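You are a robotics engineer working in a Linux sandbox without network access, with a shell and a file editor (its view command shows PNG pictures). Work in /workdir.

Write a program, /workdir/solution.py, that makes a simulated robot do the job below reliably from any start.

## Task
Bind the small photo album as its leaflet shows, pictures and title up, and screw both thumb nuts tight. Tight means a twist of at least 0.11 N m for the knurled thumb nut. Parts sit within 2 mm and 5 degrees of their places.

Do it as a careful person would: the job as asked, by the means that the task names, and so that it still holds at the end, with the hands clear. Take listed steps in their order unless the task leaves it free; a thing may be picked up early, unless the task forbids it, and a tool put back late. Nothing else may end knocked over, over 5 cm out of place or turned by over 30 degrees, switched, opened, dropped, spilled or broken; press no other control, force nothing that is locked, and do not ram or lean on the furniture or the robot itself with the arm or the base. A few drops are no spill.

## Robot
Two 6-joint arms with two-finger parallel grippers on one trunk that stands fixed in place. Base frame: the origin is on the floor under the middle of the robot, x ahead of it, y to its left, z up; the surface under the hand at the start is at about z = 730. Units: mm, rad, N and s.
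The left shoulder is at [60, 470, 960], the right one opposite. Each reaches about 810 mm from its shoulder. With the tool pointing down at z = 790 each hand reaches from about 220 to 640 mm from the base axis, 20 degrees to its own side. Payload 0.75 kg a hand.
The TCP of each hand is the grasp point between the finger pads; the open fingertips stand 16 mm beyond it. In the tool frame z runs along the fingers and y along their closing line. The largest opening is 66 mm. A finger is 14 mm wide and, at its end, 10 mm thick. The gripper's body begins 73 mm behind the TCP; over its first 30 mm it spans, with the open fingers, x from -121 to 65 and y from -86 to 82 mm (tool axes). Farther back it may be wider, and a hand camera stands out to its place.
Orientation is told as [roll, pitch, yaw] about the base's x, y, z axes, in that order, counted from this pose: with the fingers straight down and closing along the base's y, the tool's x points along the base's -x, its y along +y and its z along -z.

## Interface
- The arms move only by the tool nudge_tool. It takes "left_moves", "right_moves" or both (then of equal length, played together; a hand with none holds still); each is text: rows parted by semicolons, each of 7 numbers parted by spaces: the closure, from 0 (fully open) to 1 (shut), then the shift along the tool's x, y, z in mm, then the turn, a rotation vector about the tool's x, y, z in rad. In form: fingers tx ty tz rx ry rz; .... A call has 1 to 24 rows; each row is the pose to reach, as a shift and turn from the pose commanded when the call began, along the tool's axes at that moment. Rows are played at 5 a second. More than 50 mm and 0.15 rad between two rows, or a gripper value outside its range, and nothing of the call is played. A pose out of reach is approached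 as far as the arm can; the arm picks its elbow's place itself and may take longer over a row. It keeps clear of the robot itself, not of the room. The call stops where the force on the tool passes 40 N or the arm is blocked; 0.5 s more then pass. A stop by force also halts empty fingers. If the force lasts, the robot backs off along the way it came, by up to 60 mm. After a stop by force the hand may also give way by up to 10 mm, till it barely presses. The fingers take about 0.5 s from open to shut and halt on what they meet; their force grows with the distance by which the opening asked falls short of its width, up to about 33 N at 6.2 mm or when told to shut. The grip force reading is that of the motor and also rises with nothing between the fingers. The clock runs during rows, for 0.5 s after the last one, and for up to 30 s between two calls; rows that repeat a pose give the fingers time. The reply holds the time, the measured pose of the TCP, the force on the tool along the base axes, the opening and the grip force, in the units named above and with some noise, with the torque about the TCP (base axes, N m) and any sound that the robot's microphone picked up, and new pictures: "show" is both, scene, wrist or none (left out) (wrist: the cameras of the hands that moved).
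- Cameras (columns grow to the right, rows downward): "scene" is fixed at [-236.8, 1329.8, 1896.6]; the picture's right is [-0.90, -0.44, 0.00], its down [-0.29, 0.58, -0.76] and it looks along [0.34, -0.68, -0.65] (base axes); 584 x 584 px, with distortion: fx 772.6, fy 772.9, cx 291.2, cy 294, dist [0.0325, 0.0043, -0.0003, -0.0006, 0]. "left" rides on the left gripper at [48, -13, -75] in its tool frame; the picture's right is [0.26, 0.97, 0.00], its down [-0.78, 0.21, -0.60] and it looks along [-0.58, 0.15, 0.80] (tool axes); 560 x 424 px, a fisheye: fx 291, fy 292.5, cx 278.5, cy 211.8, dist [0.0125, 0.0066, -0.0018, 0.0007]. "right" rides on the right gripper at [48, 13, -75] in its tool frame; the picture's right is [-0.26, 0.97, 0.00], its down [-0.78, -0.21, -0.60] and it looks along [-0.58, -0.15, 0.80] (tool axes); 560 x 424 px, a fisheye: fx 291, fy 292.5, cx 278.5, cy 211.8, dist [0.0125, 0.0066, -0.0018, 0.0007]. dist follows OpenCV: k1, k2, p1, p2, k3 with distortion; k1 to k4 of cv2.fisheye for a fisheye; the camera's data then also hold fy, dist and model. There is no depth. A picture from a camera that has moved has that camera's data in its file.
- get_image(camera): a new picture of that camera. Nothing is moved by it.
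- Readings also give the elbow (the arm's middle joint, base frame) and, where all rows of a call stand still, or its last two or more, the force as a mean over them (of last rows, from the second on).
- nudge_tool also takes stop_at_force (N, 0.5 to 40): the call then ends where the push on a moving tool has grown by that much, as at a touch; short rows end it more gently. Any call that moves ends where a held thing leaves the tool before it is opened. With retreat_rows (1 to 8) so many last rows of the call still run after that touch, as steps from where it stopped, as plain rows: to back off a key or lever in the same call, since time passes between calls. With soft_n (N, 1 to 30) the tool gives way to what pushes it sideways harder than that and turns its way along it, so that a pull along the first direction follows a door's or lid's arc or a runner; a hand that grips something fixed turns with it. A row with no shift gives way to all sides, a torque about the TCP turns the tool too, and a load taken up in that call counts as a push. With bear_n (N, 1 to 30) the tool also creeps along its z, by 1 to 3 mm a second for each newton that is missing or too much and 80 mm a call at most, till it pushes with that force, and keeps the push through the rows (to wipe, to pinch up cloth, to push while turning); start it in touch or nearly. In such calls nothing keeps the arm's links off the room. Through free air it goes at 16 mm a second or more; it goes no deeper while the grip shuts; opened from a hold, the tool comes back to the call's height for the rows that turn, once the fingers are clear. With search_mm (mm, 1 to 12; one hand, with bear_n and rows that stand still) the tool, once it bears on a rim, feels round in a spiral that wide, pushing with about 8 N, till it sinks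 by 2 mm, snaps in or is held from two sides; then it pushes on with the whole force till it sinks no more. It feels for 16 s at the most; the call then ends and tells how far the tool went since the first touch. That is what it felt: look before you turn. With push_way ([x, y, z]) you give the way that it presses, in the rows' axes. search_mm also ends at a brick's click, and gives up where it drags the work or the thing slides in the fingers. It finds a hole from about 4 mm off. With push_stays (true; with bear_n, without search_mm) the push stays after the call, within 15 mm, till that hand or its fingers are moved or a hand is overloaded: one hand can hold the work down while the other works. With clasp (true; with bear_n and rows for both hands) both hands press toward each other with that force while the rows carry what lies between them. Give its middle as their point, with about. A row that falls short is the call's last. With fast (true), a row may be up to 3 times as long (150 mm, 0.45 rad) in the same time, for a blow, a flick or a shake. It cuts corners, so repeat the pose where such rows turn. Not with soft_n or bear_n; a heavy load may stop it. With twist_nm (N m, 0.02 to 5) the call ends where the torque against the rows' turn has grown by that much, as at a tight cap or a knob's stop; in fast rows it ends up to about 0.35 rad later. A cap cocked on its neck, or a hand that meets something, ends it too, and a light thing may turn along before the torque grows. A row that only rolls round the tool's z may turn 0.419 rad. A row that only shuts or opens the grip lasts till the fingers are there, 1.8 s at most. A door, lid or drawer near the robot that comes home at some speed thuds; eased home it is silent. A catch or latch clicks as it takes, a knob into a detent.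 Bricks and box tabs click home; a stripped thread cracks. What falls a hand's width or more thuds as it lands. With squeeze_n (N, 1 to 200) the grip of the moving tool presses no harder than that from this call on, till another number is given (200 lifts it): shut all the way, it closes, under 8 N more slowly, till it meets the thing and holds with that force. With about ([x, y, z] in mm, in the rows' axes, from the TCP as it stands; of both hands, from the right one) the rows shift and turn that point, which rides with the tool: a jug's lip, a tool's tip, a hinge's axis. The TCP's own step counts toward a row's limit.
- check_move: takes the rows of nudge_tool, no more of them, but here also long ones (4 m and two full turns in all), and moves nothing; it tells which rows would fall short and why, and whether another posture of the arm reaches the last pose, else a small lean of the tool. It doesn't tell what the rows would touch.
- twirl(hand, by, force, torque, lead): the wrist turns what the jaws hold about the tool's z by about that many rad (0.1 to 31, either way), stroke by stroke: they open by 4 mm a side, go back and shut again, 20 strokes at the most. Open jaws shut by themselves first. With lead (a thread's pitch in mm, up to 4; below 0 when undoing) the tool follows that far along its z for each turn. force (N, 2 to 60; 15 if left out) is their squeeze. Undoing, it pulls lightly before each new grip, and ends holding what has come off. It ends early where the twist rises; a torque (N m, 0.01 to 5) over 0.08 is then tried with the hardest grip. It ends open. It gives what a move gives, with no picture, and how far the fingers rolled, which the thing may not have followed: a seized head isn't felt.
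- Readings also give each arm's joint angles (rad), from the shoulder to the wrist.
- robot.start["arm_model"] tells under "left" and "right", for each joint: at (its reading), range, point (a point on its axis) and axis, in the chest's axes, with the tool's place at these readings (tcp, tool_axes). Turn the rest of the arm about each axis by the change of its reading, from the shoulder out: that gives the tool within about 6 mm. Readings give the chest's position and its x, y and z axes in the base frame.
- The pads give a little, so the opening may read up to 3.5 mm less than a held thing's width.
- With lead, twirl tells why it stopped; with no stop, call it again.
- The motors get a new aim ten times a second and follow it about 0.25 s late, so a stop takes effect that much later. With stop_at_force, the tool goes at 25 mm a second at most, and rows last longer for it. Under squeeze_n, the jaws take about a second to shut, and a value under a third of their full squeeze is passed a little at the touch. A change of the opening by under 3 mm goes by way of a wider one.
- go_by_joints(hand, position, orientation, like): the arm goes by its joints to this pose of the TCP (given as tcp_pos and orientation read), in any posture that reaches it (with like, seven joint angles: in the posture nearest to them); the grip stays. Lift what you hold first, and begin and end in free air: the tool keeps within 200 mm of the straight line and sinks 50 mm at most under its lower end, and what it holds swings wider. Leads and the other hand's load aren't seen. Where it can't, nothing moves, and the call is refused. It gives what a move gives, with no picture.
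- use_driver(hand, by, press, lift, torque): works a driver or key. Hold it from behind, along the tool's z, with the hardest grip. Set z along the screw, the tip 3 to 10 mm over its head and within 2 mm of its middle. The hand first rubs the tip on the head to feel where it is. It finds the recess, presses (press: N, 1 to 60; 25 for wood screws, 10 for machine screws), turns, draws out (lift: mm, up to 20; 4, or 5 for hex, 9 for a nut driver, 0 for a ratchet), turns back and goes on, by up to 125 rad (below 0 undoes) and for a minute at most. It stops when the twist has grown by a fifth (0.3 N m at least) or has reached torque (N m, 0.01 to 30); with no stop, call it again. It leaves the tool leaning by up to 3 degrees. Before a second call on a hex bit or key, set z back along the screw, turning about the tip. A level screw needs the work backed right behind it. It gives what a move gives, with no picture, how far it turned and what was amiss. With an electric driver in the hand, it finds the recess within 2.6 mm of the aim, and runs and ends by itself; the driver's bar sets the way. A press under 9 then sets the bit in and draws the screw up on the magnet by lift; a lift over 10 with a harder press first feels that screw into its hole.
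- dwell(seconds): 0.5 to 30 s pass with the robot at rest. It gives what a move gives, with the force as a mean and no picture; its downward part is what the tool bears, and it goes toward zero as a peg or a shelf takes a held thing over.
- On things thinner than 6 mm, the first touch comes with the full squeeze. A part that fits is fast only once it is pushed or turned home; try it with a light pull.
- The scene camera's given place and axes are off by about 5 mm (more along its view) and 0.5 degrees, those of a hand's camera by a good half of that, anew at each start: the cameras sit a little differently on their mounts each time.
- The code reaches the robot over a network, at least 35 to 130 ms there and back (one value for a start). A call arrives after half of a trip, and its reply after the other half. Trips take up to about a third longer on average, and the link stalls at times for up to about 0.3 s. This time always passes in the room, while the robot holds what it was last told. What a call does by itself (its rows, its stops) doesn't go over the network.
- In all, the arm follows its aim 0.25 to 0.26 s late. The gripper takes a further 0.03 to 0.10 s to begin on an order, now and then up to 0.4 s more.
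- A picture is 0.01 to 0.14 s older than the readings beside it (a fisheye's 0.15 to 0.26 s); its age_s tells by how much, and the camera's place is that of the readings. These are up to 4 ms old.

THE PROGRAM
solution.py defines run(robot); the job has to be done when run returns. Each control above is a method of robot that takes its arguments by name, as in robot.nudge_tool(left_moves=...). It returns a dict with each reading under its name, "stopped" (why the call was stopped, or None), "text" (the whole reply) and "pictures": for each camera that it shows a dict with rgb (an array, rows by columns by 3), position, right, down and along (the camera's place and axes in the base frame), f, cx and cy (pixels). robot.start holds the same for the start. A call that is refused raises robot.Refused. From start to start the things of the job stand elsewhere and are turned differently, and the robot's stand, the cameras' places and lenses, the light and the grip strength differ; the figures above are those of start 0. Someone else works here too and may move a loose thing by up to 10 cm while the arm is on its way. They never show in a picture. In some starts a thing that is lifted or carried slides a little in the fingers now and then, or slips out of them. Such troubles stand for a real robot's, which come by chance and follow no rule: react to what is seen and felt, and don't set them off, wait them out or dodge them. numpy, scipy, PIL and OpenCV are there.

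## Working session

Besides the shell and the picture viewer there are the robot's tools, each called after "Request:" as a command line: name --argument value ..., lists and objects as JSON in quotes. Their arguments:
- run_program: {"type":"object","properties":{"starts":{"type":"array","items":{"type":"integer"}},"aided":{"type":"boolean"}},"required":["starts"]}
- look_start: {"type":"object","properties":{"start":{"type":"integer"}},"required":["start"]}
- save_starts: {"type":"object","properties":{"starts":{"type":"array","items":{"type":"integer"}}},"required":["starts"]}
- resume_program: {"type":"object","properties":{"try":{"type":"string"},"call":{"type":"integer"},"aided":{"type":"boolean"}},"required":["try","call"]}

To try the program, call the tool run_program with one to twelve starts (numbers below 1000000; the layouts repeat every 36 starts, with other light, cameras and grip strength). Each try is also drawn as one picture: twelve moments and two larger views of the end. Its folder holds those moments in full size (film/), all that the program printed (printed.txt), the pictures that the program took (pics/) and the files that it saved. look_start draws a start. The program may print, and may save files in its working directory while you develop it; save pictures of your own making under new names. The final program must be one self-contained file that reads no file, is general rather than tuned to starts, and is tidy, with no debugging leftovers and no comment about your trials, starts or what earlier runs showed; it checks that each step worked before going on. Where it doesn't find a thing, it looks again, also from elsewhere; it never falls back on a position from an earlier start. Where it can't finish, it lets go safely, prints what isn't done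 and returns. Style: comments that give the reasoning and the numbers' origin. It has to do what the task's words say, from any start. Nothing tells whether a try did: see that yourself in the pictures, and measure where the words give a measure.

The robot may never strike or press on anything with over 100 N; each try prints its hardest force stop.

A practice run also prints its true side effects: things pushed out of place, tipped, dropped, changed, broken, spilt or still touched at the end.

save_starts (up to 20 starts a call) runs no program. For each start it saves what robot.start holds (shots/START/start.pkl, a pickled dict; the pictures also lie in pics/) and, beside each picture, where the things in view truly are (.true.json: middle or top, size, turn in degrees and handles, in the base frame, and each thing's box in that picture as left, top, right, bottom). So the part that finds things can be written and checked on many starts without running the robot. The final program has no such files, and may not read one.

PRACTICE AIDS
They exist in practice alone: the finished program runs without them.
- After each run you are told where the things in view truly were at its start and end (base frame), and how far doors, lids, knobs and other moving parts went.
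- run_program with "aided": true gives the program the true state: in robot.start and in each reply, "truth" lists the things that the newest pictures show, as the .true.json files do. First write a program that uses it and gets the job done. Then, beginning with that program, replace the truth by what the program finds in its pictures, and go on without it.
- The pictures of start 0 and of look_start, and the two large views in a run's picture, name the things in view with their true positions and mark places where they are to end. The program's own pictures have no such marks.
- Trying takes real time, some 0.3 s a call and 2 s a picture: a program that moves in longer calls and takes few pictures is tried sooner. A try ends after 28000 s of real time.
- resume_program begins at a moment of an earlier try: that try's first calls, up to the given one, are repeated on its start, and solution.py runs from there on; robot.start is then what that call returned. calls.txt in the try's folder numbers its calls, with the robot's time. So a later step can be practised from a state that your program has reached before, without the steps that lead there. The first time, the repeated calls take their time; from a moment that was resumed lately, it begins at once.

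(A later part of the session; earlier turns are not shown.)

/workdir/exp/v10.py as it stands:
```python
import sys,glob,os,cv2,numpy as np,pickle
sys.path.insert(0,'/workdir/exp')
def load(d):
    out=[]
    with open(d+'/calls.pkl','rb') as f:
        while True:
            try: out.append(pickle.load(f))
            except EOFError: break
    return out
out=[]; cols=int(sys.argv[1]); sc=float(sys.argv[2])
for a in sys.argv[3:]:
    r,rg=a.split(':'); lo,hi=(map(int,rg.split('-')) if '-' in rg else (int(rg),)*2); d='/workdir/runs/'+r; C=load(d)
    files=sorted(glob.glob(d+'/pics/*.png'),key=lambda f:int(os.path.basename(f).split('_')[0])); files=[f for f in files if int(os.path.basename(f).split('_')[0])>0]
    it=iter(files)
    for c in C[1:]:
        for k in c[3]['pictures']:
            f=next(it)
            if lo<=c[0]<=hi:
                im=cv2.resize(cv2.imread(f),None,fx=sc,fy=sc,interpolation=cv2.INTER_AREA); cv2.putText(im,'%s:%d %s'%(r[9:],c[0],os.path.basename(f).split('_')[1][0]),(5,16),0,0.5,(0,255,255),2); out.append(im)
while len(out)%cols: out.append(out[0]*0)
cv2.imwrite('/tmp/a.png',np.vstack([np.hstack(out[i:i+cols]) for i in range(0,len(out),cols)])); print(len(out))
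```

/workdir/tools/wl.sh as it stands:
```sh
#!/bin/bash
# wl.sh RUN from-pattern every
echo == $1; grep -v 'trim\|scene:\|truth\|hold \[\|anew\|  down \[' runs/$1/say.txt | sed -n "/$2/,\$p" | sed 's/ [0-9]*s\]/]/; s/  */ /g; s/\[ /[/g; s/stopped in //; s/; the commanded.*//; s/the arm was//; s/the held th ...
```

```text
truly, at the start (base frame, mm): blue album page middle [534.0, 104.0, 748.0], turned 1.0 degrees; album spacer middle [269.0, 338.0, 731.0], turned -84.0 degrees; orange album page middle [538.0, -163.0, 748.0], turned 1.0 degrees; album spacer middle [347.0, 305.0, 756.0], turned -91.0 degrees; yellow album page middle [382.0, 240.0, 750.0], turned 35.0 degrees; album spacer middle [350.0, 149.0, 731.0], turned -157.0 degrees; green album page middle [536.0, -74.0, 748.0], turned 1.0 degrees; album spacer middle [430.0, 277.0, 747.0], turned -84.0 degrees; album front cover middle [535.0, 15.0, 748.0], turned 1.0 degrees; knurled thumb nut middle [276.0, -128.0, 737.0], turned 26.0 degrees; knurled thumb nut middle [401.0, -106.0, 737.0], turned -126.0 degrees; spacer rest middle [364.0, 270.0, 738.0], turned 6.0 degrees; album back cover middle [335.0, 0.0, 762.0], turned -90.0 degrees; page rest middle [535.0, 15.0, 738.0], turned -89.0 degrees; pink mailer right inner wall middle [370.0, 418.0, 731.0], turned to -0.0 degrees (shut 90.0, open 0.0); pink mailer right wall top middle [370.0, 448.0, 731.0], turned to -0.0 degrees (shut 90.0, open 0.0)
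truly, at the end (base frame, mm): blue album page middle [335.0, -1.0, 750.0], turned -90.0 degrees; album spacer middle [357.0, 0.0, 756.0], turned 90.0 degrees; orange album page middle [335.0, 0.0, 755.0], turned -90.0 degrees; album spacer middle [357.0, 0.0, 766.0], turned 90.0 degrees; yellow album page middle [336.0, 0.0, 760.0], turned -90.0 degrees; album spacer middle [357.0, 0.0, 751.0], turned -90.0 degrees; green album page middle [336.0, 0.0, 765.0], turned -90.0 degrees; album spacer middle [357.0, 0.0, 761.0], turned 90.0 degrees; album front cover middle [336.0, 0.0, 770.0], turned -90.0 degrees; knurled thumb nut middle [357.0, -60.0, 778.0], turned -88.0 degrees; knurled thumb nut middle [357.0, 60.0, 778.0], turned 103.0 degrees; pink mailer right front ear middle [294.0, 489.0, 731.0], turned to -0.0 degrees (shut 90.0, open 0.0); pink mailer right outer wall middle [370.0, 479.0, 731.0], turned to -0.0 degrees (shut 90.0, open 0.0); pink mailer right wall top middle [370.0, 448.0, 731.0], turned to -0.0 degrees (shut 90.0, open 0.0); pink mailer front wall middle [293.0, 595.0, 731.0], turned to 0.0 degrees (shut 90.0, open 0.0); pink mailer right inner wall middle [370.0, 418.0, 731.0], turned to 0.0 degrees (shut 90.0, open 0.0)
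truly, parts that move: pink mailer right inner wall turns from 90 (shut) to 0 (open) degrees: -0 at the start, -0 to -0 on the way, 0 at the end; pink mailer right wall top turns from 90 (shut) to 0 (open) degrees: -0 at the start, -0 to -0 on the way, -0 at the end; pink mailer right front ear turns from 90 (shut) to 0 (open) degrees: -0 at the start, -0 to -0 on the way, -0 at the end; pink mailer right outer wall turns from 90 (shut) to 0 (open) degrees: -0 at the start, -0 to -0 on the way, -0 at the end; pink mailer right back ear turns from 90 (shut) to 0 (open) degrees: 0 at the start, 0 to 0 on the way, 0 at the end; pink mailer right lid wing turns from 90 (shut) to 0 (open) degrees: 0 at the start, 0 to 0 on the way, 0 at the end; pink mailer front wall turns from 90 (shut) to 0 (open) degrees: 0 at the start, 0 to 0 on the way, 0 at the end
setbacks 1 calls 825 cpu 95
The album is bound.

start 38: the program ran to its end; ended at 1475 s after 802 calls; force stops 0; side effects: none; picture: runs/034_start38/film.png
truly, at the start (base frame, mm): blue album page middle [465.0, 76.0, 748.0], turned -5.0 degrees; album spacer middle [328.0, 396.0, 734.0], turned -7.0 degrees; orange album page middle [426.0, -235.0, 745.0], turned 177.0 degrees; album spacer middle [239.0, 366.0, 745.0], turned -79.0 degrees; yellow album page middle [404.0, 295.0, 742.0], turned -160.0 degrees; album spacer middle [303.0, 302.0, 747.0], turned -92.0 degrees; green album page middle [420.0, -136.0, 754.0], turned -7.0 degrees; album spacer middle [281.0, 253.0, 747.0], turned 86.0 degrees; album front cover middle [457.0, -13.0, 748.0], turned -5.0 degrees; knurled thumb nut middle [356.0, -132.0, 747.0], turned -54.0 degrees; knurled thumb nut middle [224.0,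 -114.0, 737.0], turned 172.0 degrees; album back cover middle [285.0, 0.0, 762.0], turned -90.0 degrees; page rest middle [457.0, -13.0, 738.0], turned -95.0 degrees; spacer rest middle [281.0, 302.0, 738.0], turned -2.0 degrees; pink mailer right inner wall middle [319.0, 418.0, 731.0], turned to 0.0 degrees (shut 90.0, open 0.0); album leaflet middle [742.0, 86.0, 863.0], turned -93.0 degrees
truly, at the end (base frame, mm): blue album page middle [285.0, 0.0, 750.0], turned -90.0 degrees; album spacer middle [306.0, 0.0, 751.0], turned 90.0 degrees; orange album page middle [284.0, 0.0, 755.0], turned -90.0 degrees; album spacer middle [306.0, 0.0, 766.0], turned 89.0 degrees; yellow album page middle [285.0, 1.0, 760.0], turned -91.0 degrees; album spacer middle [306.0, 0.0, 756.0], turned 90.0 degrees; green album page middle [284.0, 1.0, 765.0], turned -91.0 degrees; album spacer middle [306.0, 0.0, 761.0], turned -91.0 degrees; album front cover middle [285.0, 1.0, 770.0], turned -91.0 degrees; knurled thumb nut middle [306.0, -60.0, 778.0], turned 59.0 degrees; knurled thumb nut middle [307.0, 60.0, 778.0], turned -19.0 degrees; pink mailer right outer wall middle [340.0, 477.0, 732.0], turned to 0.0 degrees (shut 90.0, open 0.0); pink mailer right wall top middle [343.0, 446.0, 732.0], turned to -0.2 degrees (shut 90.0, open 0.0); pink mailer right front ear middle [265.0, 481.0, 732.0], turned to 0.0 degrees (shut 90.0, open 0.0); pink mailer right back ear middle [415.0, 493.0, 732.0], turned to 0.0 degrees (shut 90.0, open 0.0); pink mailer right inner wall middle [345.0, 416.0, 732.0], turned to 0.2 degrees (shut 90.0, open 0.0)
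truly, parts that move: pink mailer right inner wall turns from 90 (shut) to 0 (open) degrees: 0 at the start, 0 to 0.2 on the way, 0.2 at the end; pink mailer right wall top turns from 90 (shut) to 0 (open) degrees: -0 at the start, -0.2 to -0 on the way, -0.2 at the end; pink mailer right outer wall turns from 90 (shut) to 0 (open) degrees: -0 at the start, -0 to -0 on the way, 0 at the end; pink mailer right front ear turns from 90 (shut) to 0 (open) degrees: -0 at the start, -0 to -0 on the way, 0 at the end; pink mailer right back ear turns from 90 (shut) to 0 (open) degrees: 0 at the start, 0 to 0 on the way, 0 at the end; pink mailer right lid wing turns from 90 (shut) to 0 (open) degrees: 0 at the start, 0 to 0 on the way, 0 at the end
setbacks 0 calls 798 cpu 102
The album is bound.

start 39: the program ran to its end; ended at 1379 s after 740 calls; force stops 0; side effects: none; picture: runs/034_start39/film.png
truly, at the start (base frame, mm): blue album page middle [503.0, 135.0, 748.0], turned -1.0 degrees; album spacer middle [277.0, 323.0, 747.0], turned 70.0 degrees; orange album page middle [516.0, -106.0, 748.0], turned -129.0 degrees; album spacer middle [336.0, 375.0, 743.0], turned 71.0 degrees; yellow album page middle [436.0, 215.0, 750.0], turned -180.0 degrees; album spacer middle [371.0, 281.0, 748.0], turned -90.0 degrees; green album page middle [321.0, -139.0, 737.0], turned 178.0 degrees; album spacer middle [444.0, 340.0, 731.0], turned 92.0 degrees; album front cover middle [527.0, 46.0, 748.0], turned 12.0 degrees; knurled thumb nut middle [641.0, -145.0, 737.0], turned -130.0 degrees; knurled thumb nut middle [414.0, 66.0, 737.0], turned -55.0 degrees; spacer rest middle [350.0, 281.0, 738.0], turned -1.0 degrees; album back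 cover middle [335.0, 0.0, 762.0], turned -90.0 degrees; page rest middle [520.0, 35.0, 738.0], turned -91.0 degrees; pink mailer right inner wall middle [373.0, 444.0, 731.0], turned to 0.0 degrees (shut 90.0, open 0.0); pink mailer right wall top middle [373.0, 474.0, 731.0], turned to 0.0 degrees (shut 90.0, open 0.0)
truly, at the end (base frame, mm): blue album page middle [335.0, 0.0, 750.0], turned -91.0 degrees; album spacer middle [356.0, 0.0, 756.0], turned -91.0 degrees; orange album page middle [335.0, 0.0, 755.0], turned -90.0 degrees; album spacer middle [357.0, 0.0, 766.0], turned -90.0 degrees; yellow album page middle [335.0, 0.0, 760.0], turned -90.0 degrees; album spacer middle [357.0, 0.0, 761.0], turned 90.0 degrees; green album page middle [335.0, 0.0, 765.0], turned -90.0 degrees; album spacer middle [356.0, 0.0, 751.0], turned -90.0 degrees; album front cover middle [336.0, 0.0, 770.0], turned -90.0 degrees; knurled thumb nut middle [356.0, -60.0, 778.0], turned -154.0 degrees; pink mailer right front ear middle [299.0, 515.0, 732.0], turned to -0.0 degrees (shut 90.0, open 0.0); pink mailer right outer wall middle [374.0, 505.0, 731.0], turned to -0.0 degrees (shut 90.0, open 0.0); pink mailer right wall top middle [373.0, 474.0, 731.0], turned to -0.0 degrees (shut 90.0, open 0.0); pink mailer right inner wall middle [373.0, 444.0, 731.0], turned to 0.0 degrees (shut 90.0, open 0.0); pink mailer right back ear middle [449.0, 514.0, 732.0], turned to 0.0 degrees (shut 90.0, open 0.0); pink mailer front wall middle [298.0, 622.0, 732.0], turned to 0.0 degrees (shut 90.0, open 0.0)
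truly, parts that move: pink mailer right inner wall turns from 90 (shut) to 0 (open) degrees: 0 at the start, 0 to 0 on the way, 0 at the end; pink mailer right wall top turns from 90 (shut) to 0 (open) degrees: 0 at the start, 0 to 0 on the way, -0 at the end; pink mailer right front ear turns from 90 (shut) to 0 (open) degrees: -0 at the start, -0 to -0 on the way, -0 at the end; pink mailer right outer wall turns from 90 (shut) to 0 (open) degrees: -0 at the start, -0 to -0 on the way, -0 at the end; pink mailer right back ear turns from 90 (shut) to 0 (open) degrees: 0 at the start, 0 to 0 on the way, 0 at the end; pink mailer right lid wing turns from 90 (shut) to 0 (open) degrees: 0 at the start, 0 to 0 on the way, 0 at the end; pink mailer front wall turns from 90 (shut) to 0 (open) degrees: 0 at the start, 0 to 0 on the way, 0 at the end
setbacks 0 calls 736 cpu 75
The album is bound.

start 44: the program ran to its end; ended at 1394 s after 754 calls; force stops 0; side effects: none; picture: runs/034_start44/film.png
truly, at the start (base frame, mm): blue album page middle [436.0, 129.0, 748.0], turned 179.0 degrees; album spacer middle [197.0, 321.0, 731.0], turned 78.0 degrees; orange album page middle [485.0, -172.0, 748.0], turned 2.0 degrees; album spacer middle [265.0, 226.0, 744.0], turned -92.0 degrees; yellow album page middle [450.0, 314.0, 742.0], turned -174.0 degrees; album spacer middle [472.0, 195.0, 747.0], turned 176.0 degrees; green album page middle [482.0, -83.0, 748.0], turned 2.0 degrees; album spacer middle [356.0, 288.0, 747.0], turned -95.0 degrees; album front cover middle [479.0, 5.0, 748.0], turned 2.0 degrees; knurled thumb nut middle [231.0, -129.0, 737.0], turned 14.0 degrees; knurled thumb nut middle [344.0, -139.0, 737.0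], turned -111.0 degrees; album back cover middle [285.0, 0.0, 762.0], turned -90.0 degrees; spacer rest middle [290.0, 293.0, 738.0], turned -5.0 degrees; page rest middle [479.0, 5.0, 738.0], turned -88.0 degrees; pink mailer right inner wall middle [320.0, 418.0, 731.0], turned to -0.0 degrees (shut 90.0, open 0.0); album leaflet middle [713.0, 150.0, 863.0], turned -92.0 degrees
truly, at the end (base frame, mm): blue album page middle [285.0, 0.0, 750.0], turned -90.0 degrees; album spacer middle [306.0, 1.0, 766.0], turned -90.0 degrees; orange album page middle [285.0, 0.0, 755.0], turned -90.0 degrees; album spacer middle [307.0, 0.0, 756.0], turned -90.0 degrees; yellow album page middle [284.0, 1.0, 760.0], turned -90.0 degrees; album spacer middle [306.0, 0.0, 751.0], turned -90.0 degrees; green album page middle [285.0, 1.0, 765.0], turned -91.0 degrees; album spacer middle [307.0, 1.0, 761.0], turned 89.0 degrees; album front cover middle [284.0, 1.0, 770.0], turned -90.0 degrees; knurled thumb nut middle [307.0, 60.0, 778.0], turned -169.0 degrees; knurled thumb nut middle [306.0, -60.0, 778.0], turned 130.0 degrees; pink mailer right outer wall middle [320.0, 479.0, 731.0], turned to -0.0 degrees (shut 90.0, open 0.0); pink mailer right wall top middle [320.0, 448.0, 731.0], turned to -0.0 degrees (shut 90.0, open 0.0); pink mailer right back ear middle [395.0, 489.0, 731.0], turned to 0.0 degrees (shut 90.0, open 0.0); pink mailer right inner wall middle [320.0, 418.0, 731.0], turned to -0.0 degrees (shut 90.0, open 0.0); pink mailer right front ear middle [244.0, 489.0, 731.0], turned to -0.0 degrees (shut 90.0, open 0.0)
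truly, parts that move: pink mailer right inner wall turns from 90 (shut) to 0 (open) degrees: -0 at the start, -0 to -0 on the way, -0 at the end; pink mailer right wall top turns from 90 (shut) to 0 (open) degrees: -0 at the start, -0 to -0 on the way, -0 at the end; pink mailer right outer wall turns from 90 (shut) to 0 (open) degrees: -0 at the start, -0 to -0 on the way, -0 at the end; pink mailer right front ear turns from 90 (shut) to 0 (open) degrees: -0 at the start, -0 to -0 on the way, -0 at the end; pink mailer right back ear turns from 90 (shut) to 0 (open) degrees: 0 at the start, 0 to 0 on the way, 0 at the end; pink mailer right lid wing turns from 90 (shut) to 0 (open) degrees: 0 at the start, 0 to 0 on the way, 0 at the end
setbacks 0 calls 750 cpu 110
The album is bound.

start 53: the program ran to its end; ended at 1807 s after 942 calls; force stops 0; side effects: none; picture: runs/034_start53/film.png
truly, at the start (base frame, mm): blue album page middle [483.0, 291.0, 748.0], turned -4.0 degrees; album spacer middle [220.0, 369.0, 747.0], turned -83.0 degrees; orange album page middle [327.0, -94.0, 741.0], turned -174.0 degrees; album spacer middle [264.0, 375.0, 747.0], turned -83.0 degrees; yellow album page middle [299.0, 427.0, 751.0], turned -90.0 degrees; album spacer middle [297.0, 367.0, 747.0], turned -85.0 degrees; green album page middle [452.0, 9.0, 748.0], turned -1.0 degrees; album spacer middle [343.0, 465.0, 744.0], turned -63.0 degrees; album front cover middle [452.0, 98.0, 748.0], turned -1.0 degrees; knurled thumb nut middle [366.0, 9.0, 737.0], turned -48.0 degrees; knurled thumb nut middle [330.0, -90.0, 750.0], turned -117.0 degrees; spacer rest middle [286.0, 377.0, 738.0], turned 7.0 degrees; album back cover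 middle [285.0, 100.0, 762.0], turned -90.0 degrees; page rest middle [452.0, 98.0, 738.0], turned -91.0 degrees; pink mailer right inner wall middle [288.0, 542.0, 731.0], turned to 0.0 degrees (shut 90.0, open 0.0); pink mailer right wall top middle [284.0, 572.0, 731.0], turned to 0.0 degrees (shut 90.0, open 0.0)
truly, at the end (base frame, mm): blue album page middle [285.0, 100.0, 750.0], turned -90.0 degrees; orange album page middle [286.0, 101.0, 755.0], turned -90.0 degrees; yellow album page middle [285.0, 101.0, 760.0], turned -90.0 degrees; album spacer middle [307.0, 101.0, 766.0], turned -90.0 degrees; green album page middle [285.0, 101.0, 765.0], turned -90.0 degrees; album spacer middle [307.0, 101.0, 756.0], turned -90.0 degrees; album front cover middle [286.0, 101.0, 770.0], turned -90.0 degrees; knurled thumb nut middle [307.0, 40.0, 778.0], turned -172.0 degrees; knurled thumb nut middle [307.0, 160.0, 778.0], turned 108.0 degrees; pink mailer right inner wall middle [288.0, 542.0, 731.0], turned to -0.0 degrees (shut 90.0, open 0.0); pink mailer right wall top middle [284.0, 572.0, 732.0], turned to -0.0 degrees (shut 90.0, open 0.0); pink mailer right outer wall middle [280.0, 602.0, 731.0], turned to 0.0 degrees (shut 90.0, open 0.0); pink mailer right back ear middle [354.0, 621.0, 731.0], turned to 0.0 degrees (shut 90.0, open 0.0); spacer rest middle [286.0, 377.0, 738.0], turned 7.0 degrees; pink mailer right front ear middle [205.0, 603.0, 731.0], turned to -0.0 degrees (shut 90.0, open 0.0); pink mailer right lid wing middle [429.0, 640.0, 731.0], turned to 0.0 degrees (shut 90.0, open 0.0)
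truly, parts that move: pink mailer right inner wall turns from 90 (shut) to 0 (open) degrees: 0 at the start, 0 to 0 on the way, -0 at the end; pink mailer right wall top turns from 90 (shut) to 0 (open) degrees: 0 at the start, 0 to 0 on the way, -0 at the end; pink mailer right back ear turns from 90 (shut) to 0 (open) degrees: 0 at the start, 0 to 0 on the way, 0 at the end; pink mailer right outer wall turns from 90 (shut) to 0 (open) degrees: -0 at the start, -0 to -0 on the way, 0 at the end; pink mailer right lid wing turns from 90 (shut) to 0 (open) degrees: 0 at the start, 0 to 0 on the way, 0 at the end; pink mailer right front ear turns from 90 (shut) to 0 (open) degrees: -0 at the start, -0 to -0 on the way, -0 at the end
setbacks 1 calls 938 cpu 141
The album is bound.

start 57: the program ran to its end; ended at 1360 s after 762 calls; force stops 0; side effects: none; picture: runs/034_start57/film.png
truly, at the start (base frame, mm): blue album page middle [277.0, 415.0, 751.0], turned 117.0 degrees; album spacer middle [216.0, 392.0, 747.0], turned -96.0 degrees; orange album page middle [466.0, -67.0, 748.0], turned -2.0 degrees; album spacer middle [260.0, 383.0, 747.0], turned -99.0 degrees; yellow album page middle [506.0, 297.0, 747.0], turned 111.0 degrees; album spacer middle [415.0, 185.0, 745.0], turned -140.0 degrees; green album page middle [469.0, 22.0, 748.0], turned -2.0 degrees; album spacer middle [347.0, 372.0, 747.0], turned -98.0 degrees; album front cover middle [471.0, 111.0, 748.0], turned -2.0 degrees; knurled thumb nut middle [352.0, -66.0, 737.0], turned 105.0 degrees; knurled thumb nut middle [340.0, 94.0, 737.0], turned -103.0 degrees; album back cover middle [285.0, 100.0, 762.0], turned -90.0 degrees; spacer rest middle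 [282.0, 381.0, 738.0], turned -8.0 degrees; page rest middle [471.0, 111.0, 738.0], turned -92.0 degrees; pink mailer right inner wall middle [320.0, 518.0, 731.0], turned to -0.0 degrees (shut 90.0, open 0.0); pink mailer right wall top middle [320.0, 548.0, 731.0], turned to -0.0 degrees (shut 90.0, open 0.0)
truly, at the end (base frame, mm): blue album page middle [285.0, 100.0, 750.0], turned -90.0 degrees; album spacer middle [307.0, 100.0, 766.0], turned -90.0 degrees; orange album page middle [285.0, 100.0, 755.0], turned -90.0 degrees; album spacer middle [307.0, 100.0, 756.0], turned -90.0 degrees; yellow album page middle [285.0, 100.0, 760.0], turned -90.0 degrees; album spacer middle [307.0, 100.0, 761.0], turned -90.0 degrees; green album page middle [286.0, 100.0, 765.0], turned -90.0 degrees; album spacer middle [307.0, 100.0, 751.0], turned -90.0 degrees; album front cover middle [286.0, 100.0, 770.0], turned -90.0 degrees; knurled thumb nut middle [307.0, 159.0, 778.0], turned -31.0 degrees; knurled thumb nut middle [307.0, 39.0, 778.0], turned 131.0 degrees; pink mailer right inner wall middle [320.0, 518.0, 731.0], turned to -0.0 degrees (shut 90.0, open 0.0); pink mailer right wall top middle [320.0, 548.0, 731.0], turned to -0.0 degrees (shut 90.0, open 0.0); pink mailer right outer wall middle [320.0, 579.0, 731.0], turned to -0.0 degrees (shut 90.0, open 0.0); pink mailer right front ear middle [244.0, 589.0, 731.0], turned to -0.0 degrees (shut 90.0, open 0.0); pink mailer right back ear middle [395.0, 589.0, 731.0], turned to 0.0 degrees (shut 90.0, open 0.0)
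truly, parts that move: pink mailer right inner wall turns from 90 (shut) to 0 (open) degrees: -0 at the start, -0 to -0 on the way, -0 at the end; pink mailer right wall top turns from 90 (shut) to 0 (open) degrees: -0 at the start, -0 to -0 on the way, -0 at the end; pink mailer right outer wall turns from 90 (shut) to 0 (open) degrees: -0 at the start, -0 to -0 on the way, -0 at the end; pink mailer right back ear turns from 90 (shut) to 0 (open) degrees: 0 at the start, 0 to 0 on the way, 0 at the end; pink mailer right lid wing turns from 90 (shut) to 0 (open) degrees: 0 at the start, 0 to 0 on the way, 0 at the end; pink mailer right front ear turns from 90 (shut) to 0 (open) degrees: -0 at the start, -0 to -0 on the way, -0 at the end
setbacks 0 calls 758 cpu 95
The album is bound.
```

```bash
cd /workdir
tools/wl.sh 034_start312 PLAN 4 | cut -c1-125; tools/wl.sh 034_start316 parting 4 | cut -c1-125 | head -40
```

```text
== 034_start312
[56] PLAN Grasp blue page left cost 11.6 at [534.1 236.9 739.9 -2.6 -3.4 90.3] n362 off 15 tilt 2 lift 9.2 
[68] closed 0.3 [0.5 -0.1 -1.7 -0.2 0.1 0.2]
[68] SETBACK the fingers missed the blue page
[78] PLAN Grasp blue page left cost 10.5 at [522.8 237. 740.3 -2.3 -3.6 89.8] n331 off -15 tilt -1 lift 8.3 
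[91] closed 0.1 [0.3 -0.1 -1.2 -0.2 0.7 -0.2]
[91] SETBACK the fingers missed the blue page
[102] PLAN Grasp blue page left cost 11.5 at [521.4 237. 740.6 -2.4 -3.8 90.1] n329 off 45 tilt 1 lift 6.0 
[115] closed 0.1 [-1.4 0.6 -1.9 0.1 -0.5 -0.4]
[115] SETBACK the fingers missed the blue page
[125] PLAN Grasp blue page left cost 11.4 at [513. 237.2 740.9 -2. -3.9 91.4] n328 off -15 tilt -1 lift 7.4 
[137] ! nudge_tool row 3 (left hand): LEFT
[139] closed 0.1 [-0.3 -0.5 -1.7 0.2 0.3 0.2]
[139] SETBACK the fingers missed the blue page
[150] PLAN Grasp blue page left cost 12.0 at [506.2 237.4 740.4 -2.5 -3.9 92.4] n310 off 45 tilt 1 lift 6.4 
[165] closed 0.0 [-0.5 -0.3 -0.4 -0.6 0.3 0.8]
[165] SETBACK the fingers missed the blue page
[175] PLAN Grasp blue page left cost 12.1 at [503.9 237.6 740.6 -2.4 -3.9 92.9] n323 off 45 tilt 1 lift 6.3 
[182] PLAN Grasp blue page left cost 9.9 at [504.2 237.5 741.9 -1.1 -4. 92.7] n282 off 15 tilt -1 lift 7.9 
[196] closed 0.0 [0.2 2.4 -0.7 -0.5 -0.1 0.4]
[196] SETBACK the fingers missed the blue page
[207] PLAN Grasp blue page left cost 13.1 at [503.9 237.3 740.5 -2.9 -3.4 92.8] n351 off 45 tilt 2 lift 7.1 
[221] closed 33.7 [-0.8 1.6 -0.9 0.2 -0.2 -0.8]
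[223] rider? spacer up 40 0.55 down 0 0.00
[224] parting [484.4 -2. 920.3 90. -15. -180. ] [59.3 6.7 0.3 -0.5 0.3 69.4] way [1. 0. 0.] 44 H [-18. 0.] B [80.03 61.98]
[236] ! nudge_tool row 2 (left hand): LEFT
[248] SETBACK  row 2 (left hand): LEFT
== 034_start316
[385] parting [428.2 -2. 990.8 90. -75. -180. ] [-10.6 -53.4 7.3 14.4 0.1 -38.5] way [0.5 -0.87 0. ] 40 H [12. 0.] B [12.07 -
[397] taken spacer [0.5 -1.5 -0.6 0.5 -0.1 -0.1] 14.2 30.6
[403] taken blue page [-1.9 0.4 -0.5 -0.1 -0.7 -0.3] 56.9 30.9
[406] pull [-12.2 -58.6 2.9 -38.4] 156 0 F 10 [4. -9. -1.] 56.9 14.2
[414] pull [-12.1 -61.9 3. -38.7] 134 0 F 10 [3. -9. -1.] 57.0 14.2
[422] pull [-10.5 -64.6 3.1 -37.4] 107 0 F 10 [3. -9. -0.] 57.0 14.2
[431] pull [-11.9 -72.2 3.9 -39.3] 65 0 F 9 [4. -9. -1.] 57.0 14.3
[439] pull [-11.7 -79.7 5.1 -39.7] 21 0 F 9 [3. -7. -2.] 57.1 13.9
[447] pull [-4.5 -91.3 5.2 -38.8] 0 5 F 9 [2. -7. -3.] 57.3 14.3
[450] ! dwell None ['heard: thud']
[450] pull [9.7 -116.9 4.6 -36.5] 0 30 F 9 [-0. -1. -1.] 0.0 13.9
[451] ! nudge_tool row 1 (left hand): LEFT
[463] SETBACK  row 1 (left hand): LEFT
[465] lay down [496.5 -85.7 746. 0. -0. 177. ]
[486] search for yellow page
[528] search for yellow page
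[571] search for yellow page
[612] search for yellow page
```

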